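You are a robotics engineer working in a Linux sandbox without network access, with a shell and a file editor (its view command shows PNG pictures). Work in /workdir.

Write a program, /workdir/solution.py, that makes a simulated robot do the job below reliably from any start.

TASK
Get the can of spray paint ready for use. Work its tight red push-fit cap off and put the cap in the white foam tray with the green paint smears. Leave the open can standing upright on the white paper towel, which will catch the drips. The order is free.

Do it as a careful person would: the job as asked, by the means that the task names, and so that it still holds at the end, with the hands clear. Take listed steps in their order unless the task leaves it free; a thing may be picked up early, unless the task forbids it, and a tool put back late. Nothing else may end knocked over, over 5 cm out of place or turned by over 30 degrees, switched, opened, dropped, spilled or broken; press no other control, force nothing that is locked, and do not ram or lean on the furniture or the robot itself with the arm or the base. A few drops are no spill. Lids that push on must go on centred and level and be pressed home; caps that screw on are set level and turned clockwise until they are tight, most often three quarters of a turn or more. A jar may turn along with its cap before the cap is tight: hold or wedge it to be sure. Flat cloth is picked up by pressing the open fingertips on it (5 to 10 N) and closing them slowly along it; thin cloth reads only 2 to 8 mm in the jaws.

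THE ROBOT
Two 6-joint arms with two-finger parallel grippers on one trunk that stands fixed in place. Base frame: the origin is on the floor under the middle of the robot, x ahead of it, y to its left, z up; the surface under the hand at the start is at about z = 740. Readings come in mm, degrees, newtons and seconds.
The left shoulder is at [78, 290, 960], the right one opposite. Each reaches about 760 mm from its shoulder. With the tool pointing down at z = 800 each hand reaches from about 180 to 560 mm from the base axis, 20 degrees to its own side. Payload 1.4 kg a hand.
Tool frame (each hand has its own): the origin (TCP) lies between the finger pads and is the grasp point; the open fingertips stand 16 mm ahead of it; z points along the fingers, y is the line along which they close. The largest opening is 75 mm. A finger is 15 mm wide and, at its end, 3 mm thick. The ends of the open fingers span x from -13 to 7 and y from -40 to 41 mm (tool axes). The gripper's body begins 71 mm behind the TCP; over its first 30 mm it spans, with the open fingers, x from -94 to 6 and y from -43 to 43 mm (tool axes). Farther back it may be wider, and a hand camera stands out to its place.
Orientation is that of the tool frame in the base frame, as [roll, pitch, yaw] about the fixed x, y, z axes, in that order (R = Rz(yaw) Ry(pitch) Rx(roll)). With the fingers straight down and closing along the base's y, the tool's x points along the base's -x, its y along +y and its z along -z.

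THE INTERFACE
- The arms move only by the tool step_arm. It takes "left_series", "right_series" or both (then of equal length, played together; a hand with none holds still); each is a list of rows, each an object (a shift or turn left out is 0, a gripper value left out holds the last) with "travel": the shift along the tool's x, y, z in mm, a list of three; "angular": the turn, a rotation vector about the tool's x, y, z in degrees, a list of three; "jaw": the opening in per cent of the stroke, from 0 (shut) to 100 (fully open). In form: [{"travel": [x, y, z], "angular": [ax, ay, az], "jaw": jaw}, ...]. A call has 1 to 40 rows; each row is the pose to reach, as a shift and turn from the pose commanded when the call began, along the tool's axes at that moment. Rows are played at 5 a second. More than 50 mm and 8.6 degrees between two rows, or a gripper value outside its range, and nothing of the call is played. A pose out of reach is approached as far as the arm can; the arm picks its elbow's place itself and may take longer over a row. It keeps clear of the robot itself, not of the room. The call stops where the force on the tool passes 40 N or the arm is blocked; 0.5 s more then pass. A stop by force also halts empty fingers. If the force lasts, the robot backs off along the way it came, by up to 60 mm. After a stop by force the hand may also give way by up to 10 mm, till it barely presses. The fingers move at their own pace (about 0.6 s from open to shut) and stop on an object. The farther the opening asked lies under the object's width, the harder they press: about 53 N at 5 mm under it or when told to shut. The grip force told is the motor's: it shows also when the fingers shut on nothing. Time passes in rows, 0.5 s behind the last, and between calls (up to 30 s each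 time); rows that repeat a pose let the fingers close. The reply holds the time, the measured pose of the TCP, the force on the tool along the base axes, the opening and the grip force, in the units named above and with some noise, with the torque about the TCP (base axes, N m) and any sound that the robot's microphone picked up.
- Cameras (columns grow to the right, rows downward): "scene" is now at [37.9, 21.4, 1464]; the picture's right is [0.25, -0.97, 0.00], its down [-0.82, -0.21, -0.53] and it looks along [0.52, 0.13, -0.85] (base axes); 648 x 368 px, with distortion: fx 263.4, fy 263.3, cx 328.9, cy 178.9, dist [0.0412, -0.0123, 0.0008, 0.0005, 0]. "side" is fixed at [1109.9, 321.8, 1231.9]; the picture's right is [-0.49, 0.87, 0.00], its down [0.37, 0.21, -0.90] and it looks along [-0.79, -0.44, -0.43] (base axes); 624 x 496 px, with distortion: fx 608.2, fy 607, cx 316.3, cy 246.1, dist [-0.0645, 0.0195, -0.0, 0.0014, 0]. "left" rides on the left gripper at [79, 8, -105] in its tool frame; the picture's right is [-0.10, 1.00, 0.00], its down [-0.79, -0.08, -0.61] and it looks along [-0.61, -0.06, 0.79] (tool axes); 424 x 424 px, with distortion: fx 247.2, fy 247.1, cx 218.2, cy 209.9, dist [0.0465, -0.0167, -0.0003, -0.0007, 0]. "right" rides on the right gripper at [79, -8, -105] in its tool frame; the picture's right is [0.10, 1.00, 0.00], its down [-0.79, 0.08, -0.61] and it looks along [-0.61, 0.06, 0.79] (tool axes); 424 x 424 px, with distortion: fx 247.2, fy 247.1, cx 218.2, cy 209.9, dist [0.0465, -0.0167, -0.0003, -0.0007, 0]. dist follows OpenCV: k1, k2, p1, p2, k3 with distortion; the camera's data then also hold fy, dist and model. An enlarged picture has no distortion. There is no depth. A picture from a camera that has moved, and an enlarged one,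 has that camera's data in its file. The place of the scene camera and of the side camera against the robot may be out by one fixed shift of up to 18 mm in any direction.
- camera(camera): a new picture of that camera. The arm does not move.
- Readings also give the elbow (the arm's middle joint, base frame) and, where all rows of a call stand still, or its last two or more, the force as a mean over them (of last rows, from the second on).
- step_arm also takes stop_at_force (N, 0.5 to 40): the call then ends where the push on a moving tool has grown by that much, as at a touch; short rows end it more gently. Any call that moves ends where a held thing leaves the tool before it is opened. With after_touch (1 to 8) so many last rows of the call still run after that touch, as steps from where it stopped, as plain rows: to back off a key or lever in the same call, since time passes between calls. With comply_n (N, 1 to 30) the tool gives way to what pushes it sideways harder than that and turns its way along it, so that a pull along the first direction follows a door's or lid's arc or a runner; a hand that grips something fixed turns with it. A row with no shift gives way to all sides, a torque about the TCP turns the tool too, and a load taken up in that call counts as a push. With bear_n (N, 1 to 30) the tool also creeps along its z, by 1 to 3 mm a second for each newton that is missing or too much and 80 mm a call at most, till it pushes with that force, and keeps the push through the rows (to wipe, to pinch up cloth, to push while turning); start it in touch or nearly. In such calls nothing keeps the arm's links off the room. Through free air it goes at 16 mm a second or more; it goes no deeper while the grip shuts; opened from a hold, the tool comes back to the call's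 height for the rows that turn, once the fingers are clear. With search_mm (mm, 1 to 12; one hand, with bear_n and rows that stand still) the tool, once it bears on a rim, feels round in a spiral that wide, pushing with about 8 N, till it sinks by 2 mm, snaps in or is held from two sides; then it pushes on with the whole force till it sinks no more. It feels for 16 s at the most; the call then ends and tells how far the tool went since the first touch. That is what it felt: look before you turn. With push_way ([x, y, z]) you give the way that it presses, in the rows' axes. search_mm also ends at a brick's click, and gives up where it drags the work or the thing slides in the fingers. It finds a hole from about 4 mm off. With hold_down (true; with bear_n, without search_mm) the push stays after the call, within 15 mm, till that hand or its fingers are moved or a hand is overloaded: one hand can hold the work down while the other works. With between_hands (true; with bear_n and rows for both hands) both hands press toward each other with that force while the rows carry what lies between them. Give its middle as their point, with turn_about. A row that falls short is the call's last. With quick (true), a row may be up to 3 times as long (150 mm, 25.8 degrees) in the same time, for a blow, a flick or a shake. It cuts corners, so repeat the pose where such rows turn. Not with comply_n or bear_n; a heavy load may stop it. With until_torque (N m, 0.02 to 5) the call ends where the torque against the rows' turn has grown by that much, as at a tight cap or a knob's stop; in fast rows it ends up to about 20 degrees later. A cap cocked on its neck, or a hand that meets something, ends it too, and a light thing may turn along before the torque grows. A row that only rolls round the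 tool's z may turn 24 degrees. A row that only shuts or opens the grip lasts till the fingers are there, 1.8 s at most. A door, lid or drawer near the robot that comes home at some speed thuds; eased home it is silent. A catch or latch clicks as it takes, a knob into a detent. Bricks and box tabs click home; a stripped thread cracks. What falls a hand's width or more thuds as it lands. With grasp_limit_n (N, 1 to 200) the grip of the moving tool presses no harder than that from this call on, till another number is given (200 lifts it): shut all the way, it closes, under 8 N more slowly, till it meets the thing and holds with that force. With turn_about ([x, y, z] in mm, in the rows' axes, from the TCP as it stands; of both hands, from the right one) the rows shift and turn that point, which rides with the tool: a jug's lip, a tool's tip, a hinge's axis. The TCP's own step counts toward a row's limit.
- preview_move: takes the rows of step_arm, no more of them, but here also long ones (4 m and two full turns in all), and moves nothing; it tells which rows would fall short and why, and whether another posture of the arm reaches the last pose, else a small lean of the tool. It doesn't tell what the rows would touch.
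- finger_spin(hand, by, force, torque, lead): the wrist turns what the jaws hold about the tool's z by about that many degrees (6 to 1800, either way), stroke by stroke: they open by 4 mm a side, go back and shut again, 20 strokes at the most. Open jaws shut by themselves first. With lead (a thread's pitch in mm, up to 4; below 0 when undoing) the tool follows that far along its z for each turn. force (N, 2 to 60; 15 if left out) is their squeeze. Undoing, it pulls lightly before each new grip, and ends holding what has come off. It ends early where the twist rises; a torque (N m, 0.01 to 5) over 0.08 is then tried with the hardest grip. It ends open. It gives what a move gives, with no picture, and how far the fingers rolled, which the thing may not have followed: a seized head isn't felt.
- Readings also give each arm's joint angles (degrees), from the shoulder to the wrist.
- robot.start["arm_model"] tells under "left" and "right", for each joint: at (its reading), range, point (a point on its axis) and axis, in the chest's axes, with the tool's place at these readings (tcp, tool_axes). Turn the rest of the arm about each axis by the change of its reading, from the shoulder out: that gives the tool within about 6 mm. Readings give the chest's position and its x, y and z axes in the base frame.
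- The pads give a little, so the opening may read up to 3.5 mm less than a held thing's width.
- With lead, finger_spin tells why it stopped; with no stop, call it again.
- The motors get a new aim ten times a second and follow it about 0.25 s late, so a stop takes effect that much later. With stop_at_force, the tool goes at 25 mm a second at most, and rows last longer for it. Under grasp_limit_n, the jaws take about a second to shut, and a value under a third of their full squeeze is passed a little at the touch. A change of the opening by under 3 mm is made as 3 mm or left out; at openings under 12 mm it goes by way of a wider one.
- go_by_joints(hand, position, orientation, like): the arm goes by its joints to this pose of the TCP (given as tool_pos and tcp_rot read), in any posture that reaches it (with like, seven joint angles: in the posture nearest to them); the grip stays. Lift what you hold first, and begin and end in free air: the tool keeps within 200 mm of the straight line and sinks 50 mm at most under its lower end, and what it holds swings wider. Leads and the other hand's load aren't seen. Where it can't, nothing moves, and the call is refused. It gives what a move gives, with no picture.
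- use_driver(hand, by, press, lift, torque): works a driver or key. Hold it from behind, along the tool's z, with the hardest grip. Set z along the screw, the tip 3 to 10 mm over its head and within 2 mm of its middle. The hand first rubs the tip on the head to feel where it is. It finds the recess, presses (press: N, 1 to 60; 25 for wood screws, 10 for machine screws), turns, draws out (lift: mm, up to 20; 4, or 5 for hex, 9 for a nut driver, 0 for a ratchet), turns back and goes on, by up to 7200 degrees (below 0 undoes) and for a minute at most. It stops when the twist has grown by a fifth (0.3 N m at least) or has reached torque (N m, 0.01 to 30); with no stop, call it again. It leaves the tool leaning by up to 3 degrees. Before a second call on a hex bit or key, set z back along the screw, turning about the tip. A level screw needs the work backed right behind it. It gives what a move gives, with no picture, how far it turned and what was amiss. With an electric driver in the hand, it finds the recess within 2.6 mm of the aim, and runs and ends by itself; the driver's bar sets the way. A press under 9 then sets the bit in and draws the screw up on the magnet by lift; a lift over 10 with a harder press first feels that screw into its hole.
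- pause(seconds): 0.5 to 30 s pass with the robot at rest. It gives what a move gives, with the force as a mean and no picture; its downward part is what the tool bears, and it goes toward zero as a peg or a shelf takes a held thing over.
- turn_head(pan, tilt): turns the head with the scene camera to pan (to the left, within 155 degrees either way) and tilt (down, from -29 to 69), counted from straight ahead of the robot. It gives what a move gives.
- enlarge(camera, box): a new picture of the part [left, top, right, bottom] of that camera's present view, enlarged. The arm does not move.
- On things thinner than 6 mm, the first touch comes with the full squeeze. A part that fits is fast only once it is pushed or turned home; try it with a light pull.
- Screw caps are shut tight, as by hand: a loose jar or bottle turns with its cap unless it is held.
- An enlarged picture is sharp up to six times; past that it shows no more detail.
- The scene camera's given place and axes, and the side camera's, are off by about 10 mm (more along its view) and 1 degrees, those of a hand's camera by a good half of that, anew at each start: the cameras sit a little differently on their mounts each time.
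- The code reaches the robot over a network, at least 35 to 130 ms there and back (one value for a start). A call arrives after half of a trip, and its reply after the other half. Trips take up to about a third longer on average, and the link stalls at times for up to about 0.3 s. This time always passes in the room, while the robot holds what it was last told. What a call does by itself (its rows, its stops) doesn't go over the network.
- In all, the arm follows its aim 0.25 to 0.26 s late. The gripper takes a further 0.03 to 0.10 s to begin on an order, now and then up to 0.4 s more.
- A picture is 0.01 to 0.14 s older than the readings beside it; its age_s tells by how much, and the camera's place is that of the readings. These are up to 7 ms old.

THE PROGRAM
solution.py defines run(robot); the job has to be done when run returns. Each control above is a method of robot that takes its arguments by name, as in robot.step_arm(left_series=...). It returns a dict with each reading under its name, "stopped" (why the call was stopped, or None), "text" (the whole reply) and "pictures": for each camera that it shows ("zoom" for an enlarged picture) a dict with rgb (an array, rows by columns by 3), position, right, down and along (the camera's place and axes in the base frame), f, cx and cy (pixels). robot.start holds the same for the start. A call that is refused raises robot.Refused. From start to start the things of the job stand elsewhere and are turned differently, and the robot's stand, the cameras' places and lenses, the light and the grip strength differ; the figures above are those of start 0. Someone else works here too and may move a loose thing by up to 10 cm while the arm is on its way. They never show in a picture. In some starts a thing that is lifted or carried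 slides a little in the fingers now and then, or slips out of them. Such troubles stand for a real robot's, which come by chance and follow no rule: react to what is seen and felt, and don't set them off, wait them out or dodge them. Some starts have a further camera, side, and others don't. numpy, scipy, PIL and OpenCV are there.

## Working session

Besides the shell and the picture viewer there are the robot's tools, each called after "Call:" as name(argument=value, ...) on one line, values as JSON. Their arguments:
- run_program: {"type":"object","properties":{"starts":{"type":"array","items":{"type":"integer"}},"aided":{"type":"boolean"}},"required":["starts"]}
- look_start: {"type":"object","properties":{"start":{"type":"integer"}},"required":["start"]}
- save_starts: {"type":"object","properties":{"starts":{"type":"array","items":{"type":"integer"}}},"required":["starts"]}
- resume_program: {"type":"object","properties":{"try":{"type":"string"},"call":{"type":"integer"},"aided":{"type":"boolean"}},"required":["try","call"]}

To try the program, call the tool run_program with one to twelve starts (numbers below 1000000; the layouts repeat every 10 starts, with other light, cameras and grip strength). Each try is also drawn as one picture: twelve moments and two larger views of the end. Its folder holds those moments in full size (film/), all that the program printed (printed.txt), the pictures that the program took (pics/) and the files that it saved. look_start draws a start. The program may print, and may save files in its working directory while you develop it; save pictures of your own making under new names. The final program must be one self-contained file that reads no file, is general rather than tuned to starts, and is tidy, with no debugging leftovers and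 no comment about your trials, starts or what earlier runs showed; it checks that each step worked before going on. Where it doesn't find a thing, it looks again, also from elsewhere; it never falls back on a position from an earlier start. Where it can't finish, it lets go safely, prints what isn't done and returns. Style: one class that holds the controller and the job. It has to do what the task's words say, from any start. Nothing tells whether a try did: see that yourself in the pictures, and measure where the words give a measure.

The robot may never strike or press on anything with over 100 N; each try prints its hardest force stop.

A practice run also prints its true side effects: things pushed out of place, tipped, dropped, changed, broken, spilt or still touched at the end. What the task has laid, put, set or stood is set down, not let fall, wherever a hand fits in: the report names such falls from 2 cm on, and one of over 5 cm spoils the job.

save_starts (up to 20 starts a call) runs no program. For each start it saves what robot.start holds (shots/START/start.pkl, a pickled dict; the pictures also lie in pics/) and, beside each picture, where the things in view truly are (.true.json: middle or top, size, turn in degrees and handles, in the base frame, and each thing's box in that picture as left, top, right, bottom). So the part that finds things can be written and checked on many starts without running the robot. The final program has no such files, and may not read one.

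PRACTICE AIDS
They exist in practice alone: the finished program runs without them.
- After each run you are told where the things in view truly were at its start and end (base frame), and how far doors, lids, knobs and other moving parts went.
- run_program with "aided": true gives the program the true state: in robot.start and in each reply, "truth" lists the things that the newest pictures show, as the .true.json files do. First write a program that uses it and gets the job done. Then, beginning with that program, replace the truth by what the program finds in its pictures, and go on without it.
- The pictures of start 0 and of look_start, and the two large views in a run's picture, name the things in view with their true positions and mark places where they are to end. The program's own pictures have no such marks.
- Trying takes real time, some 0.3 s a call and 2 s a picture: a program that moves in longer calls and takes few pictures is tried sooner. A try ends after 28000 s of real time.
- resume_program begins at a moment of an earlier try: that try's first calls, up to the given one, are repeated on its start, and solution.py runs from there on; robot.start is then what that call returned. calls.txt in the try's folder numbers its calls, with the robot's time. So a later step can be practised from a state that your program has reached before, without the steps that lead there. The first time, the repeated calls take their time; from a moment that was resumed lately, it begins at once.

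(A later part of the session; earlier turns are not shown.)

```bash
cd /workdir && cat src/4job.py dev.py
```

```text
    # ---------------------------------------------------------------- taking and setting down

    def park(self, hand):
        """Open a hand, back it away from whatever it stood at and put it out of the scene camera's way."""
        if hand in self.parked:
            return
        if self.load[hand]:
            self.set_down(hand)
        if self.gap(hand) < 73:
            self.set_jaw(hand, 100)
        position, axes = self.pose(hand)
        if hand in self.low:
            back = -axes[:, 2] * [1, 1, 0] + UP * max(-axes[2, 2], 0.55)
            self.move({hand: [(position + 100 * unit(back), axes)]}, speed=70)
            self.low.discard(hand)
            position = self.pose(hand)[0]
        if position[2] < 980:
            self.move({hand: [(np.r_[position[:2], 1000], axes)]})
        self.move({hand: [(np.array([280, 430 * SIDE[hand], 1030]), tool_axes(20 * SIDE[hand], 80))]})
        self.parked.add(hand)

    def calibrate(self, hand):
        for _ in range(3):
            mount, quality = self.fit_mount(hand, self.picture(hand))
            self.debug("mount", mount, quality)
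            if quality > 0.7:
                self.mount[hand] = mount
                return
            position, axes = self.pose(hand)
            self.go(hand, position, axes @ turn([0, 0, 20]))

    def take(self, hand, thing, azimuth, pitch, height):
        """Close in on the can or the cap under the hand camera's guidance, and grip it height mm over its foot."""
        foot, axis = thing["foot"], thing["axis"]
        far = (min(210, apart(foot, BASE[hand]) - 270), 110, 25 - pitch) if pitch < 30 else (160, 70, -6)
        for back, up, nod in (far, (130, 55, 0), (85, 25, 0), (50, 13, 0)):
            axes = tool_axes(azimuth, pitch + nod, axis)
            look = foot + (height + up) * axis - back * np.cross(axes[:, 1], axis)
            self.follow(hand, [(look, axes)], speed=150 if back > 150 else 70)
            self.low.add(hand)
            view = self.hand_view(hand, self.picture(hand))
            spread, lean = ((50, 45, 45), 9) if back > 150 else ((35, 25, 30), 6) if back > 100 else ((16, 14, 16), 4)
            foot, axis, quality = self.fit_can(view, foot, axis, thing["part"], spread, lean)
            self.debug("fit", back, foot + height * axis, np.degrees(axis[:2]), quality)
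            if quality < 0.68:
                raise Setback(f"the {hand} camera has lost sight of the {NAMES[thing['part']]}")
        axes = tool_axes(azimuth, pitch, axis)
        goal = foot + height * axis
        self.go(hand, goal - 28 * np.cross(axes[:, 1], axis) + 6 * axis, axes, speed=40)
        self.go(hand, goal, axes, speed=40, within=4.5)
        self.debug("left over", axes.T @ (goal - self.pose(hand)[0]))
        self.set_jaw(hand, 0)
        if not 58 < self.gap(hand) < 69:
            raise Setback(f"the {hand} hand has missed its grip")
        self.grip[hand] = {"height": height, "pitch": pitch, "azimuth": azimuth, "goal": goal, "place": thing["foot"]}
        aslant = abs(azimuth - azimuth_of(foot - BASE[hand]))
        if aslant < self.bias.get(hand, {}).get("aslant", 180) + 10:
            self.bias[hand] = {"aslant": aslant, "shift": goal - height * UP - thing["foot"],
                               "plumb": turn(-azimuth * UP) @ axis}
        self.debug("bias", goal - height * UP - thing["foot"], np.degrees(turn(-azimuth * UP) @ axis)[:2])

    def hold(self, hand, part):
        """Note what a hand is about to carry, and how a can's label sits between the fingers."""
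        self.load[hand] = part
        if part != "cap":
            self.grip[hand].update(label=self.label(hand)[70:-4], slid=0, aloft=False)

    def label(self, hand):
        """How red the held can's near side is, by mm of height (rows) and by angle."""
        z, angle = np.meshgrid(np.arange(-80.0, 39), np.radians(np.arange(-40, 41, 2)), indexing="ij")
        points = np.dstack([-RADIUS * np.cos(angle), RADIUS * np.sin(angle), z]) @ tool_axes(0, self.grip[hand]["pitch"])
        view = self.hand_view(hand, self.picture(hand))
        rgb = sample(view["rgb"], self.project(view, self.from_tool(hand, points)))
        return rgb[..., 0] / (rgb.sum(2) + 15)

    def check_slide(self, hand):
        grip = self.grip[hand]
        match = cv2.matchTemplate(self.label(hand), grip["label"], cv2.TM_CCOEFF_NORMED)[:, 0]
        grip["slid"] = max(70 - match.argmax(), 0)
        self.debug("slid", 70 - match.argmax(), match.max())
        if grip["slid"] > 9 or match.max() < 0.45:
            raise Setback(f"the can has slid in the {hand} hand")

    def plumb_axes(self, hand):
        """The tool axes that hold the load upright."""
        grip = self.grip[hand]
        return tool_axes(grip["azimuth"], grip["pitch"], turn(grip["azimuth"] * UP) @ self.bias[hand]["plumb"])

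    @staticmethod
    def against_sag(hand, position, axes, sag):
        """The pose to command so that a hand that sags by so many mm under the can comes to this one."""
        out = unit((position - BASE[hand]) * [1, 1, 0])
        return position + sag * UP + 14 * out, turn(9 * np.cross(out, UP)) @ axes

    def over(self, hand, place, clear):
        """The pose that holds the load upright, clear mm over a place that the scene camera has given."""
        grip = self.grip[hand]
        grip.update(place=place, azimuth=azimuth_of(place - BASE[hand]),
                    goal=place + self.bias[hand]["shift"] + (grip["height"] + clear) * UP)
        return grip["goal"], self.plumb_axes(hand)

    def carry_cap(self, hand, place):
        goal, plumb = self.over(hand, place, 45)
        self.follow(hand, [(np.r_[goal[:2], max(goal[2], self.pose(hand)[0][2])], plumb), (goal, plumb)], speed=90)

    def hop(self, hand, place):
        """Bring the can just over a place close by. The move ends downward, where the arm lags least."""
        grip = self.grip[hand]
        position, axes = self.pose(hand)
        goal, plumb = self.over(hand, place, HOVER + 1.4 * grip["slid"])
        if grip["aloft"]:
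            path = [(np.r_[position[:2], goal[2] + 20], axes), (goal + 25 * UP, plumb), (goal, plumb)]
        else:
            sag = 0.11 * apart(position, BASE[hand])
            path = [self.against_sag(hand, position, axes, sag), self.against_sag(hand, position, axes, sag + HOVER),
                    self.against_sag(hand, goal, plumb, 70), self.against_sag(hand, goal, plumb, 43)]
        stopped = self.move({hand: path}, speed=70)
        self.check_load(hand)
        self.check_slide(hand)
        # An arm that counts as blocked under its load lets the can sink to the table, and has to lift it again.
        grip["aloft"] = not stopped
        if stopped and "blocked" not in stopped:
            raise Setback(f"the {hand} hand was stopped: {stopped}")

    def carry_can(self, hand, place):
        """Carry the can low and in short legs, so that a slip is noticed at once and the can doesn't fall far."""
        start = self.grip[hand]["place"]
        for station in np.linspace(start, place, int(apart(start, place) / 50) + 2)[1:]:
            self.hop(hand, station)

    def lift_can(self, hand):
        self.hop(hand, self.grip[hand]["place"])

    def set_down(self, hand):
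        """Lower the load until the hand stops following and the table has taken its weight, and let go."""
        z = self.pose(hand)[0][2]
        x, y, _ = self.grip[hand]["goal"]
        weight = 10 if self.load[hand] == "cap" else 26
        lag, followed = 0.0, False
        for _ in range(30):
            stopped = self.move({hand: [(np.array([x, y, z - 10]), self.plumb_axes(hand))]}, speed=50)
            sunk, z = z - self.pose(hand)[0][2], self.pose(hand)[0][2]
            lag = 0.0 if sunk > 5 else lag + 10 - sunk
            followed = followed or sunk > 5
            if stopped or lag > weight + (0 if followed else 10):
                break
        self.debug("down", lag, followed)
        self.set_jaw(hand, 100)
        self.load[hand] = None

    # ---------------------------------------------------------------- the steps of the job

    def move_can(self, place):
        can = self.seen["can"]
        reach = {hand: max(apart(can["foot"], base), apart(place, base)) for hand, base in BASE.items()}
        hand = "right" if reach["right"] < max(755, reach["left"]) else "left"
        pitch = np.interp(apart(can["foot"], BASE[hand]), [440, 520, 700, 750], [24, 14, 14, 8])
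        self.take(hand, can, azimuth_of(can["foot"] - BASE[hand]), pitch, 108)
        self.hold(hand, can["part"])
        self.lift_can(hand)
        self.carry_can(hand, place)
        self.set_down(hand)

    def uncap(self):
        """Hold the can on the table with the right hand, and rock the cap up and off with the left."""
        can = self.seen["can"]
        self.take("right", can, 90, 14, 100)
        self.take("left", can, -90, 48, 178)
        start = self.pose("left")[0] - self.pose("right")[0]

        def risen():
            return (self.pose("left")[0] - self.pose("right")[0] - start)[2]

        for angle in range(6, 14):
            (cap, cap_axes), (body, body_axes) = self.pose("left"), self.pose("right")
            rock = turn(angle * heading(90))
            self.move({"left": [(cap + 5 * UP, rock @ cap_axes), (cap + 10 * UP, rock.T @ cap_axes),
                                (cap + 10 * UP, cap_axes)], "right": [(body - 4 * UP, body_axes)] * 3}, speed=100)
            if risen() > 18 or "pop" in self.now.get("heard", ""):
                break
        else:
            raise Setback("the cap has not come off")
        self.shift("left", (55 - risen()) * UP, speed=50, within=8)
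        if risen() < 42 or min(self.gap("left"), self.gap("right")) < 55:
            raise Setback("the cap is not clear of the can")
        self.grip["left"]["height"] -= SEAM
        self.hold("left", "cap")
        self.carry_cap("left", can["foot"] + [60, 105, 0])
        self.hold("right", "open")
        self.put_can("right")

    def towel_place(self):
        towel = self.seen["towel"]
        away = towel["middle"] - BASE["right"]
        along = towel["axes"][0] * np.sign(towel["axes"][0] @ away)
        return towel["middle"] - along * np.clip(np.linalg.norm(away) - 720, 0, 30)

    def put_can(self, hand):
        self.lift_can(hand)
        self.look_again("towel")
        self.carry_can(hand, self.towel_place())
        self.set_down(hand)

    def put_cap(self, hand):
        self.look_again("tray")
        self.carry_cap(hand, self.seen["tray"]["middle"])
        self.set_down(hand)

    def lies_on(self, name, support, slack):
        if name not in self.seen:
            return False
        support = self.seen[support]
        self.debug("on", name, support["axes"] @ (self.seen[name]["foot"] - support["middle"]))
        return np.all(np.abs(support["axes"] @ (self.seen[name]["foot"] - support["middle"])) < slack)

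    def next_step(self):
        """Look, and do what is due next; True when all is done."""
        for hand in BASE:
            if self.load[hand] != "cap":
                self.park(hand)
        self.survey()
        can = self.seen["can"]
        if can["part"] == "capped":
            spot = self.work_spot()
            self.debug("spot", spot)
            return self.move_can(spot) if apart(spot, can["foot"]) > 10 else self.uncap()
        if not self.lies_on("can", "towel", [58, 33]):
            return self.move_can(self.towel_place())
        if self.load["left"] == "cap":
            return self.put_cap("left")
        self.lies_on("cap", "tray", [50, 25])
        return True

    def run(self):
        for hand in BASE:
            self.park(hand)
            self.calibrate(hand)
        setbacks = 0
        for _ in range(20):
            try:
                if self.next_step():
                    return
            except Setback as setback:
                self.debug("SETBACK", setback)
                setbacks += 1
                if setbacks > 7:
                    break
        for hand in BASE:
            self.park(hand)
        print("not done")


import pickle, sys, traceback
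np.set_printoptions(precision=1, suppress=True, linewidth=220)
class Dev(SprayCanJob):
    def __init__(s, robot):
        s.log=[('start',robot.start)]; s.truth={}; s.tag=''; s.out=open('dev.txt','w'); s.n=0; s.side0=robot.start['pictures'].get('side')
        s.note(robot.start)
        super().__init__(robot)
    def note(s,r):
        for t in r.get('truth') or []: s.truth[t['name']]=t
    def say(s,*a): print(*a,file=s.out,flush=True)
    def debug(s,*a):
        def f(x):
            if isinstance(x,dict): return {k:f(v) for k,v in x.items()}
            if isinstance(x,list): return [f(v) for v in x]
            if isinstance(x,np.ndarray): return x.round(1).tolist()
            return round(float(x),2) if isinstance(x,(float,np.floating)) else x
        s.say('   #',*[f(x) for x in a])
    def call(s,control,**a):
        fr=sys._getframe(1); names=[]
        while fr: names.append(fr.f_code.co_name); fr=fr.f_back
        s.tag='/'.join(n for n in names[::-1] if n in STEPS)
        r=super().call(control,**a); s.n+=1; s.note(r); s.log.append((s.tag,r))
        if 'left_tool_pos' in r and control!='turn_head':
            hs=[h for h in('left','right') if h+'_series' in a or a.get('hand')==h]
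            s.say(s.n,s.tag,'t',r['t'],*['| %s %s %s F%s g%.1f/%.0f'%(h[0].upper(),np.array(r[h+'_tool_pos']),np.array(r[h+'_tcp_rot']).round(),np.array(r[h+'_contact_force']).round(),r[h+'_finger_gap'],r[h+'_gripper_force']) for h in hs],r['stopped'] or '',*[k+':'+str(v) for k,v in r.items() if k not in s.log[0][1] and 'joints allow' not in k and 'mean' not in k and 'stop' not in k])
        elif r.get('truth'): s.say(s.n,s.tag,control,a.get('camera'),[(t['name'][-5:],[int(c) for c in t['centre']],t.get('tilt')) for t in r['truth'] if t['name'] in('lid','spray can','white foam tray','stained paper towel')])
        return r
    def peek(s,P,half=200):
        k=s.side0
        if k is None: return
        v=s.as_view(k); u=s.project(v,P); h=half*k['f']/np.linalg.norm(np.array(P)-v['at']); H,W=k['rgb'].shape[:2]
        s.call('enlarge',camera='side',box=[int(max(0,u[0]-h*1.3)),int(max(0,u[1]-h)),int(min(W,u[0]+h*1.3)),int(min(H,u[1]+h))])
    def set_jaw(s,hand,jaw,**o):
        if PEEK and jaw and s.load[hand]: s.peek(s.pose(hand)[0]-[0,0,40])
        r=super().set_jaw(hand,jaw,**o)
        if PEEK: s.peek(s.pose(hand)[0]-[0,0,40])
        return r
    def dump(s): pickle.dump(s.log,open('log.pkl','wb'))
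STEPS={n for n in dir(SprayCanJob) if n[0]!='_'}-{'call','move','go','follow','shift','run','next_step','picture','close_up'}
PEEK=True
def run(robot):
    J=Dev(robot)
    try: J.run()
    except Exception: J.say(traceback.format_exc()); raise
    finally: J.dump()
```

```bash
cd /workdir && cat src/2vision.py src/3scene.py
```

```text
    # ---------------------------------------------------------------- cameras

    @staticmethod
    def as_view(picture):
        rgb = cv2.GaussianBlur(picture["rgb"].astype(np.float32), (0, 0), 0.7)
        return {"rgb": rgb, "red": rgb[..., 0] - rgb[..., 1:].mean(2), "free": np.ones(rgb.shape[:2], np.uint8),
                "at": np.array(picture["position"], float),
                "axes": np.column_stack([picture["right"], picture["down"], picture["along"]]),
                "f": np.array([picture["f"], picture.get("fy", picture["f"])]),
                "c": np.array([picture["cx"], picture["cy"]]), "dist": np.array(picture.get("dist", np.zeros(5)), float)}

    @staticmethod
    def shifted(view, mount):
        """The view with its camera shifted and turned along its own axes."""
        return dict(view, at=view["at"] + view["axes"] @ mount[:3], axes=view["axes"] @ turn(mount[3:]))

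    @staticmethod
    def project(view, points):
        local = (np.asarray(points, float) - view["at"]) @ view["axes"]
        x, y = np.moveaxis(np.clip(local[..., :2] / np.maximum(local[..., 2:], 1e-3), -1.6, 1.6), -1, 0)
        k1, k2, p1, p2, k3 = view["dist"]
        r = x * x + y * y
        gain = 1 + r * (k1 + r * (k2 + r * k3))
        return view["c"] + view["f"] * np.stack([x * gain + 2 * p1 * x * y + p2 * (r + 2 * x * x),
                                                 y * gain + 2 * p2 * x * y + p1 * (r + 2 * y * y)], -1)

    @staticmethod
    def at_height(view, pixel, z):
        """The point at height z that a pixel shows."""
        matrix = np.array([[view["f"][0], 0, view["c"][0]], [0, view["f"][1], view["c"][1]], [0, 0, 1]])
        x, y = cv2.undistortPoints(np.array([[pixel]], float), matrix, view["dist"])[0, 0]
        ray = view["axes"] @ [x, y, 1]
        return view["at"] + ray * (z - view["at"][2]) / min(ray[2], -1e-3)

    @staticmethod
    def in_sight(view, uv):
        """Which pixels lie in the picture and are not hidden by the hand."""
        rows, columns = view["free"].shape
        u, v = np.moveaxis(np.rint(uv).astype(int), -1, 0)
        inside = (u > 2) & (v > 2) & (u < columns - 3) & (v < rows - 3)
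        return inside & (view["free"][v.clip(0, rows - 1), u.clip(0, columns - 1)] > 0)

    def hand_view(self, hand, picture):
        """A hand camera's view, corrected for its mount, with the hand itself masked out."""
        view = self.shifted(self.as_view(picture), self.mount[hand])
        edges = self.project(view, self.finger_points(hand, np.array([0.0, 1.0])))
        rails = self.project(view, self.from_tool(hand, HAND_RAILS))
        hidden = np.zeros_like(view["free"])
        for outline in (*edges.reshape(2, -1, 2), *rails):
            hull = cv2.convexHull(np.vstack([outline, outline + [0, 500]]).astype(np.int32))
            cv2.fillConvexPoly(hidden, hull, 1)
        view["free"] = 1 - cv2.dilate(hidden, np.ones((11, 11), np.uint8))
        return view

    def finger_points(self, hand, along):
        points = FINGER_EDGES[:, :1] + (FINGER_EDGES[:, 1:] - FINGER_EDGES[:, :1]) * along[:, None]
        points[..., 1] += FINGER_SIDE[:, None] * self.gap(hand) / 2
        return self.from_tool(hand, points * [1, 1 if hand == "right" else -1, 1])

    @staticmethod
    def peaks(strength, offsets):
        """Place and height of the peak in each row of edge strengths, favouring peaks near the middle."""
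        best = np.argmax(np.sqrt(np.maximum(strength, 0)) * np.exp(-0.5 * (offsets / offsets[-1]) ** 2), -1)
        rows = np.arange(len(strength))
        for _ in range(4):
            near = np.clip(best[:, None] + [-1, 0, 1], 0, len(offsets) - 1)
            best = near[rows, np.argmax(strength[rows[:, None], near], 1)]
        height = strength[rows, best]
        weight = np.maximum(strength - 0.7 * height[:, None], 0) * (np.abs(offsets - offsets[best, None]) < 1.6)
        inner = (best > 0) & (best < len(offsets) - 1)
        return (weight * offsets).sum(1) / (weight.sum(1) + 1e-9), height * inner

    def fit_mount(self, hand, picture):
        """How a hand camera sits on its mount, from the open fingers' outline, and the share of it that fits."""
        view = self.as_view(picture)
        grey = np.log(view["rgb"].mean(2) + 10)
        points = self.finger_points(hand, np.linspace(0.15, 0.85, 12))
        step = unit(np.gradient(self.project(view, points), axis=1))
        face = FINGER_FACE[:, None, None] * (1 if hand == "right" else -1)
        normal = (np.stack([-step[..., 1], step[..., 0]], -1) * face).reshape(-1, 2)
        points = points.reshape(-1, 3)
        shifts = grid((12, 1.5), (12, 1.5), (24, 3))
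        uv = self.project(view, points - (shifts @ view["axes"].T)[:, None])
        contrast = sample(grey, uv + 2 * normal) - sample(grey, uv - 2 * normal)
        mount = np.r_[shifts[np.argmax(np.sqrt(np.clip(contrast, 0, 0.5)).sum(1))], 0, 0, 0]
        for reach in (5, 3, 2):
            uv = self.project(self.shifted(view, mount), points)
            offsets = np.arange(-reach, reach + 0.1, 0.25)
            line = uv[:, None] + offsets[:, None] * normal[:, None]
            rise = sample(view["rgb"], line + normal[:, None]) - sample(view["rgb"], line - normal[:, None])
            offset, height = self.peaks(np.abs(rise.mean(2)), offsets)
            edge, found = uv + offset[:, None] * normal, height > 5

            def misfit(m):
                miss = ((edge - self.project(self.shifted(view, m), points)) * normal).sum(1)
                return np.r_[found * soft(miss / 0.5), m / [5, 5, 10, 0.4, 0.4, 0.4]]

            result = least_squares(misfit, mount)
            mount = result.x
        return mount, np.mean(found & (np.abs(result.fun[:len(points)]) < 1.5))

    # ---------------------------------------------------------------- the can and the cap in a picture

    @staticmethod
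    def outline(eye, foot, axis, part):
        """Points on the outline of the "capped" can, the "open" can or the loose "cap", their outward normals,
        and their kind: 0 the edge of something red, 1 any edge, 2 the seam."""
        rise = (eye - foot) @ axis
        toward = eye - foot - rise * axis
        distance = max(np.linalg.norm(toward), 1e-6)
        toward = toward / distance
        across = np.cross(axis, toward)
        points, normals, kinds = [], [], []

        def add(angle, radius, z, lean, kind):
            angle, radius, z, lean, kind = np.broadcast_arrays(angle, radius, z, lean, kind)
            radius = radius - CAP_TAPER * np.clip(z - (0 if part == "cap" else SEAM), 0, None) / CAP_HEIGHT
            out = np.cos(angle)[:, None] * toward + np.sin(angle)[:, None] * across
            points.append(foot + radius[:, None] * out + z[:, None] * axis)
            normals.append(np.cos(lean)[:, None] * out + np.sin(lean)[:, None] * axis)
            kinds.append(kind)

        def add_rim(z, rounding, way, kind):
            angle = np.radians(np.arange(-176, 180, 8))
            a, b = RADIUS - rounding - distance * np.cos(angle), way * (z - rise) - rounding
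            spread = np.arccos(np.clip(-rounding / np.hypot(a, b), -1, 1))
            for lean in (np.arctan2(b, a) + spread, np.arctan2(b, a) - spread):
                lean = lean % (2 * np.pi)
                on = lean < np.pi / 2
                add(angle[on], RADIUS - rounding * (1 - np.cos(lean[on])),
                    z - way * rounding * (1 - np.sin(lean[on])), way * lean[on], kind)

        top = {"capped": CAP_TOP, "open": SEAM, "cap": CAP_HEIGHT}[part]
        side = np.arccos(min(RADIUS / distance, 1))
        z = np.arange(5, top - 6, 3.0)
        for angle in (side, -side):
            add(angle, RADIUS, z, 0.0, ((z < SEAM - 14) & (part != "cap")).astype(int))
        add_rim(0.0, 1.5, -1, int(part != "cap"))
        if part != "open":
            add_rim(top, CAP_ROUND, 1, 0)
        if part != "cap":
            add(np.linspace(-0.75, 0.75, 16) * side, RADIUS, SEAM, np.pi / 2, 2 if part == "capped" else 0)
        return np.vstack(points), np.vstack(normals), np.concatenate(kinds)

    def outline_in(self, view, foot, axis, part):
        points, normals, kinds = self.outline(view["at"], foot, axis, part)
        uv = self.project(view, points)
        rays = unit(points - view["at"])
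        along = self.project(view, points + np.cross(normals, rays)) - uv
        normal = unit(np.column_stack([-along[:, 1], along[:, 0]]) + 1e-12)
        normal *= np.sign(((self.project(view, points + normals) - uv) * normal).sum(1))[:, None]
        return points, normal, kinds

    def edge_strength(self, view, uv, normal, kinds, span):
        """How much the picture looks like the outline at these pixels; the last axis of uv but one runs along it."""
        strength = np.zeros(uv.shape[:-1])
        for kind in range(3):
            at, step = uv[..., kinds == kind, :], span * normal[kinds == kind]
            if kind == 0:
                value = sample(view["red"], at - step) - sample(view["red"], at + step)
            elif kind == 1:
                value = np.abs(sample(view["rgb"], at - step) - sample(view["rgb"], at + step)).max(-1)
            else:
                value = np.minimum(sample(view["red"], at - 2 * step), sample(view["red"], at + 2 * step))
                value = value - sample(view["red"], at)
            strength[..., kinds == kind] = value
        return np.maximum(strength, 0) * self.in_sight(view, uv)

    def fit_can(self, view, foot, axis, part, spread, lean):
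        """Fit the outline to the picture, within about spread mm (across, up, away) and lean degrees of a guess.
        Gives the foot, the axis and the share of the visible outline that lies on edges."""
        height = {"capped": 165.0, "open": 130.0, "cap": 25.0}[part]
        pivot = foot + height * axis
        pixel = np.linalg.norm(pivot - view["at"]) / view["f"][0]
        across = unit(np.cross(pivot - view["at"], axis))
        ways = np.array([across, axis, np.cross(axis, across)])
        limit = np.maximum(np.r_[spread, lean, lean], 0.1)

        def placed(x):
            new_axis = turn(x[3:] @ ways[[2, 0]]) @ axis
            return pivot + x[:3] @ ways - height * new_axis, new_axis

        def moved(points, x, dx):
            spin = np.radians(dx[..., 3:] @ ways[[2, 0]])[..., None, :]
            return points + (dx[..., :3] @ ways)[..., None, :] + np.cross(spin, points - pivot - x[:3] @ ways)

        def scores(x, steps, span):
            points, normal, kinds = (a[::2] for a in self.outline_in(view, *placed(x), part))
            uv = self.project(view, moved(points, x, steps))
            strength = np.sqrt(self.edge_strength(view, uv, normal, kinds, span).clip(0, 50) / 50)
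            weight = np.array([1.0, 0.4, 1.5])[kinds]
            unseen = ~self.in_sight(view, uv)
            return (strength + 0.5 * unseen) @ weight / weight.sum() - 0.02 * (((x + steps) / limit) ** 2).sum(1)

        def refine(x):
            for reach in (4, 3, 2, 2):
                points, normal, kinds = self.outline_in(view, *placed(x), part)
                uv = self.project(view, points)
                offsets = np.arange(-reach, reach + 0.1, 0.25)
                strength = self.edge_strength(view, uv + offsets[:, None, None] * normal, normal, kinds, 1.0)
                offset, strong = self.peaks(strength.T, offsets)
                seen = self.in_sight(view, uv)
                edge, found = uv + offset[:, None] * normal, seen & (strong > 6)

                def misfit(dx):
                    miss = ((edge - self.project(view, moved(points, x, dx))) * normal).sum(1)
                    return np.r_[found * soft(miss / 0.7), 2 * (x + dx) / limit]

                result = least_squares(misfit, np.zeros(5), max_nfev=15)
                x = x + result.x
            good = found & (np.abs(result.fun[:len(points)]) < soft(1.7))
            red = seen & (kinds != 1)
            return x, (good.sum() / max(seen.sum(), 50) + (good & red).sum() / max(red.sum(), 12)) / 2

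        random = np.random.default_rng(0)
        starts = random.uniform(-1, 1, (20000, 5)) * limit
        starts = starts[np.argsort(-scores(np.zeros(5), starts, 5.0))]
        width = np.minimum([4 * pixel, 5 * pixel, 10 * pixel, 3, 5], limit)
        fits = []
        while len(fits) < 6 and len(starts):
            x = starts[0]
            starts = starts[np.abs((starts - x)[:, :3] / width[:3]).max(1) > 1.2]
            for span, scale in ((3.0, 1.0), (2.0, 0.5), (1.5, 0.25)):
                steps = random.normal(size=(1200, 5)) * width * scale
                steps[0] = 0
                x = x + steps[np.argmax(scores(x, steps, span))]
            fits.append(refine(x))
        x, quality = max(fits, key=lambda fit: fit[1] + scores(fit[0], np.zeros((1, 5)), 1.5)[0])
        return (*placed(x), quality)

    # ---------------------------------------------------------------- the table in the scene camera

    def scene_view(self):
        """The scene camera's view, with the arms masked out."""
        view = self.as_view(self.picture("scene"))
        for hand in BASE:
            elbow = np.array(self.now[hand + "_elbow"])
            wrist, palm = self.from_tool(hand, [[-44, 0, -235], [-30, 0, -40]])
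            crook = elbow + 55 * unit(np.cross(wrist - elbow, np.cross(UP, wrist - BASE[hand])))
            joints = np.array([BASE[hand] + 220 * UP, elbow, crook, wrist, palm])
            for point in np.linspace(joints[:-1], joints[1:], 12).reshape(-1, 3):
                radius = 52 * view["f"][0] / max((point - view["at"]) @ view["axes"][:, 2], 150)
                cv2.circle(view["free"], np.rint(self.project(view, point)).astype(int).tolist(), int(radius), 0, -1)
        return view

    def from_above(self, view, z):
        """The view redrawn on the grid of the table's map at height z, and which cells it shows."""
        uv = self.project(view, np.dstack([MAP, np.full(MAP.shape[:2], z)]))
        return sample(view["rgb"], uv), self.in_sight(view, uv)

    def find_white(self, view, kind):
        """The score, middle and axes of the "tray" or the "towel": a white rectangle with or without green on it."""
        size, z = {"tray": (TRAY, TABLE + TRAY_RIM), "towel": (TOWEL, TABLE + 4)}[kind]
        rgb, seen = self.from_above(view, z)
        level = np.percentile(rgb.min(2)[seen], 97)
        white = np.clip((np.minimum(rgb[..., 0], rgb[..., 2]) / level - 0.3) / 0.3, 0, 1) * seen
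        green = ((rgb[..., 1] > 1.25 * rgb[..., 2]) & (rgb[..., 1] > 1.08 * rgb[..., 0]) & seen).astype(np.float32)
        white, seen = white.astype(np.float32), seen.astype(np.float32)
        likely = np.ones(MAP.shape[:2])
        for name, place in self.last_place.items():
            likely *= np.where(apart(MAP, place) < 140, *((1, 0.7) if name == kind else (0, 1)))
        cells = grid((129, CELL), (129, CELL))
        best = 0, None, None

        def share(image, mask):
            kernel = (mask / mask.sum()).reshape(int(len(mask) ** 0.5), -1).astype(np.float32)
            return cv2.filter2D(image, -1, kernel) / np.maximum(cv2.filter2D(seen, -1, kernel), 0.7)

        for yaw in range(0, 180, 5):
            axes = np.array([heading(yaw), heading(yaw + 90)])
            beyond = (np.abs(cells @ axes[:, :2].T) - size / 2).max(1)
            score = share(white, (beyond < -3) & (beyond > -15)) - share(white, (beyond > 3) & (beyond < 15))
            score *= likely
            smears = share(green, beyond < -25)
            if kind == "tray":
                score *= np.clip(smears / 0.03, 0, 1) * np.clip(1.6 * share(np.maximum(white, green), beyond < 0), 0, 1)
            else:
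                score *= np.clip(1.2 - smears / 0.05, 0, 1) * np.clip(1.6 * share(white, beyond < 0), 0, 1)
            if score.max() > best[0]:
                weight = np.maximum(score - 0.92 * score.max(), 0)
                weight *= np.linalg.norm(MAP - MAP.reshape(-1, 2)[score.argmax()], axis=2) < 20
                best = score.max(), np.r_[np.tensordot(weight, MAP) / weight.sum(), TABLE], axes
        return best

    def note_white(self, view, kind):
        score, middle, axes = self.find_white(view, kind)
        self.debug(kind, score, middle)
        if score > 0.4:
            self.seen[kind] = {"middle": middle, "axes": axes}
            self.last_place[kind] = middle
        return score > 0.4

    @staticmethod
    def red_patches(view):
        """Middles and sizes, in pixels, of the bright red patches of a picture."""
        rgb = view["rgb"]
        red = (rgb[..., 0] > 1.9 * rgb[..., 1:].max(2)) & (view["red"] > 45) & (view["free"] > 0)
        red = cv2.morphologyEx(red.astype(np.uint8), cv2.MORPH_CLOSE, np.ones((3, 3), np.uint8))
        _, _, stats, middles = cv2.connectedComponentsWithStats(red)
        return sorted(zip(middles[1:], stats[1:, cv2.CC_STAT_AREA]), key=lambda patch: -patch[1])

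    def close_up(self, view, point, half):
        """An enlarged view of the scene camera, half mm round a point."""
        u, v = self.project(view, point)
        reach = half * view["f"][0] / np.linalg.norm(point - view["at"])
        rows, columns = view["free"].shape
        box = np.clip([u - 1.2 * reach, v - reach, u + 1.2 * reach, v + reach], 0, [columns, rows] * 2)
        return self.as_view(self.call("enlarge", camera="scene", box=box.astype(int).tolist())["pictures"]["zoom"])

    def find_red(self, view):
        """The can and the loose cap, each as its part, foot and axis."""
        found = {}
        for pixel, area in self.red_patches(view)[:5]:
            point = self.at_height(view, pixel, TABLE + 80)
            area *= (np.linalg.norm(point - view["at"]) / view["f"][0]) ** 2
            if area < 150 or not (100 < point[0] < 1100 and abs(point[1]) < 560):
                continue
            zoom, fits = self.close_up(view, point, 150), []
            for part, z in (("capped", 175), ("open", 135), ("cap", 35)):
                guess = self.at_height(view, pixel, TABLE + z) - z * UP
                foot, axis, quality = self.fit_can(zoom, guess, UP, part, (25, 20, 35), 0)
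                foot = self.at_height(zoom, self.project(zoom, foot), TABLE)
                fits.append({"part": part, "foot": foot, "axis": axis, "quality": quality})
            self.debug(fits)
            fit = max(fits, key=lambda fit: fit["quality"])
            name = "cap" if fit["part"] == "cap" else "can"
            if fit["quality"] > max(0.6, found.get(name, {}).get("quality", 0)):
                found[name] = fit
            if fit["part"] == "capped" and "can" in found:
                break
        return found

    def survey(self):
        """Look the table over with the hands out of the way."""
        for pan, tilt in ((0, 55), (-15, 48), (15, 62)):
            self.call("turn_head", pan=pan, tilt=tilt)
            view = self.scene_view()
            self.seen = dict(self.find_red(view), view=view)
            for kind in ("tray", "towel"):
                self.note_white(view, kind)
            if {"can", "tray", "towel"} <= set(self.seen):
                return
        raise Setback("can't find the " + " and the ".join({"can", "tray", "towel"} - set(self.seen)))

    def look_again(self, kind):
        """Find the tray or the towel afresh: it may have been moved since the survey."""
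        if not any(self.note_white(self.scene_view(), kind) for _ in range(3)):
            raise Setback(f"can't find the {kind}")

    def room_map(self):
        """For each cell of the map, how far the bare blue table or sheet reaches round it, the can aside."""
        view, can = self.seen["view"], self.seen["can"]
        rgb, seen = self.from_above(view, TABLE)
        bare = (seen & (rgb[..., 2] > 1.25 * rgb[..., 0])).astype(np.uint8)
        bare = cv2.morphologyEx(bare, cv2.MORPH_CLOSE, np.ones((11, 11), np.uint8))
        outline = self.project(view, self.outline(view["at"], can["foot"], can["axis"], can["part"])[0])
        cells = np.array([self.at_height(view, pixel, TABLE)[:2] for pixel in outline]) - MAP[0, 0]
        hull = cv2.convexHull((cells[:, ::-1] / CELL).astype(np.int32))
        cv2.fillConvexPoly(bare, hull, 1)
        cv2.polylines(bare, [hull], True, 1, 5)
        return CELL * cv2.distanceTransform(bare, cv2.DIST_L2, 5)

    def work_spot(self):
        """A free place where the hands can face each other, with room for the camera under the right one."""
        room = self.room_map()
        camera_room = np.minimum(*(np.roll(room, int(behind / CELL), axis=1) for behind in (115, 145)))
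        x, y = MAP[..., 0], MAP[..., 1]
        score = np.minimum(room, 90) + 0.7 * np.minimum(camera_room, 45) - 0.1 * apart(MAP, [490, 40])
        score -= 3 * np.maximum(np.maximum(x - 512, 400 - x), 0) + 3 * np.maximum(np.maximum(y - 125, -20 - y), 0)
        stay = apart(MAP, self.seen["can"]["foot"]) < CELL
        best = np.unravel_index(np.argmax(score + 30 * stay), score.shape)
        return np.r_[MAP[best], TABLE]
```

```bash
cd /workdir && cat summ.py smoke.py data.py build.sh; ls runs; sh build.sh; python3 smoke.py
```

```text
import re,sys,glob,os,numpy as np
for run in sys.argv[1:]:
    print('==',run); prev={}; last=None; slid=[]; W=[]
    for l in open(run+'/dev.txt'):
        l=l.rstrip()
        if 'SETBACK' in l or 'Error' in l: print('  ',last.split()[0],l.strip()[:150])
        m=re.search(r'# fit (\d+) .* ([\d.]+)$',l)
        if m and float(m[2])<0.78: print('   low',last[:30],m[1],m[2])
        m=re.search(r'# slid (\S+) (\S+)',l)
        if m and (m[1] not in('0','1','-1') or float(m[2])<0.85): slid.append(last.split()[0]+':'+m[1]+'/'+m[2])
        m=re.search(r'# (tray|towel) (\S+)',l)
        if m and float(m[2])<0.5: W.append(last.split()[0]+':'+m[1]+m[2])
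        if ('heard' in l and not ('heard:pop' in l and 'uncap t' in l)) or 'stopped' in l and l[0].isdigit(): print('  ',l.split('|')[0],re.sub(r'.*g[\d.]+/\d+','',l)[:100])
        m=re.search(r'^(\d+) (\S*) (?:camera|enlarge|turn_head) \S+ (\[.*\])',l)
        if m:
            T={n:(np.array(c),t) for n,c,t in eval(m[3])}
            for n in(' tray','towel'):
                if n in T and n in prev and np.linalg.norm(T[n][0]-prev[n][0])>10: print('  ',m[1],m[2],n,'moved',T[n][0]-prev[n][0])
            if 'y can' in T and 'y can' in prev and ('take' in m[2] or 'survey' in m[2]) and np.linalg.norm(T['y can'][0]-prev['y can'][0])>8: print('  ',m[1],m[2],'can moved',T['y can'][0]-prev['y can'][0],T['y can'][1])
            if 'hop' in m[2] and 'y can' in T and not 845<T['y can'][0][2]<878: print('  ',m[1],'hover',T['y can'][0][2]-830,T['y can'][1])
            if 'set_down' in m[2]:
                n='lid' if 'put_cap' in m[2] else 'y can'
                if n in T and T[n][1]>4: print('  ',m[1],m[2].split('/')[0],'tilt',T[n][1])
            prev.update(T)
        if l and l[0].isdigit(): last=l
    c,l,t,w=[prev[k][0] for k in('y can','lid',' tray','towel')]
    print('   end',last.split()[0],'can-towel',c-w,prev['y can'][1],'cap-tray',l-t,prev['lid'][1],'slid',*slid,'white',*W,open(run+'/printed.txt').read().strip()[:200])
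"""Static check: every self.x used is defined; then play the program against a recorded log while the calls match."""
import re,sys,os,pickle,ast,builtins
src=open('/workdir/solution.py').read(); tree=ast.parse(src)
used=set(re.findall(r'\b(?:self|s)\.(\w+)',src)); defined=set(re.findall(r'def (\w+)',src))|set(re.findall(r'(?:self|s)\.(\w+)\s*=[^=]',src))
print('undefined attrs:',used-defined)
names={n.id for n in ast.walk(tree) if isinstance(n,ast.Name) and isinstance(n.ctx,ast.Load)}
bound={n.id for n in ast.walk(tree) if isinstance(n,ast.Name) and not isinstance(n.ctx,ast.Load)}|{n.arg for n in ast.walk(tree) if isinstance(n,ast.arg)}|{n.name for n in ast.walk(tree) if isinstance(n,(ast.FunctionDef,ast.ClassDef,ast.ExceptHandler))}|{(a.asname or a.name) for n in ast.walk(tree) if isinstance(n,(ast.Import,ast.ImportFrom)) for a in n.names}
print('undefined names:',names-bound-set(dir(builtins)))
if len(sys.argv)>1:
    L=pickle.load(open(sys.argv[1]+'/log.pkl','rb')); sys.path.insert(0,'/workdir'); import solution as S
    os.makedirs('/tmp/rp',exist_ok=True); os.chdir('/tmp/rp')
    class End(BaseException): pass
    class Fake:
        Refused=ZeroDivisionError
        def __init__(s): s.start=L[0][1]; s.i=0; s.last=s.start; s.pics={}
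        def __getattr__(s,n):
            def f(**a):
                want={'camera':a.get('camera'),'enlarge':'zoom'}.get(n)
                for j in range(s.i+1,min(len(L),s.i+2)):
                    r=L[j][1]
                    if (want in r['pictures']) if want else not r['pictures']:
                        s.i=j
                        if want: s.pics[want]=r
                        else: s.last=r
                        return r
                s.miss=s.__dict__.get('miss',0)+1
                if s.miss>int(sys.argv[2]): raise End
                return s.pics.get(want,s.last)
            return f
    F=Fake()
    try: S.run(F)
    except End: pass
    print('played',F.i,'of',len(L))
import pickle,glob,numpy as np,cv2
from scipy.spatial.transform import Rotation as Rot
def load(run):
    L=pickle.load(open(run+'/log.pkl','rb')); out=[]; truth={}
    for tag,r in L:
        if 'right_tool_pos' in r: last=r
        for t in r.get('truth') or []: truth[t['name']]=t
        if tag!='start':
            for c,k in r['pictures'].items(): out.append(dict(tag=tag,cam=c,k=k,last=last,truth=dict(truth)))
    return out
def pose(r,h): return np.array(r[h+'_tool_pos']),Rot.from_euler('xyz',r[h+'_tcp_rot'],degrees=True).as_matrix()
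def tile(ims,cols,scale=1,out='v/a.png'):
    H=max(i.shape[0] for i in ims); W=max(i.shape[1] for i in ims); n=-(-len(ims)//cols)
    im=np.zeros((H*n,W*cols,3),np.uint8)
    for j,i in enumerate(ims): im[j//cols*H:j//cols*H+i.shape[0],j%cols*W:j%cols*W+i.shape[1]]=i
    cv2.imwrite(out,cv2.resize(im,None,fx=scale,fy=scale,interpolation=cv2.INTER_AREA)[...,::-1])
cat src/0head.py src/1motion.py src/2vision.py src/3scene.py src/4job.py dev.py $1 > solution.py; python3 -c "import solution"
002_start2
003_start0
003_start1
003_start2
003_start3
003_start4
003_start5
003_start6
003_start7
003_start8
003_start9
004_start2
005_start1
006_start1
007_start1
008_start1
009_start1
010_start1
011_start1
012_start1
013_start10
013_start12
013_start13
013_start14
013_start15
013_start16
013_start17
013_start18
014_start10
015_start10
016_start13
017_start13
018_start14
019_start16
020_start16
021_start10
021_start13
021_start15
021_start18
021_start19
021_start21
022_start0
023_start22
023_start23
023_start24
023_start25
023_start26
023_start27
023_start28
023_start29
023_start30
023_start31
024_start23
024_start26
024_start29
025_start26
025_start29
026_start16
026_start23
027_start23
027_start26
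027_start29
027_start32
027_start33
027_start34
undefined attrs: set()
undefined names: set()
```

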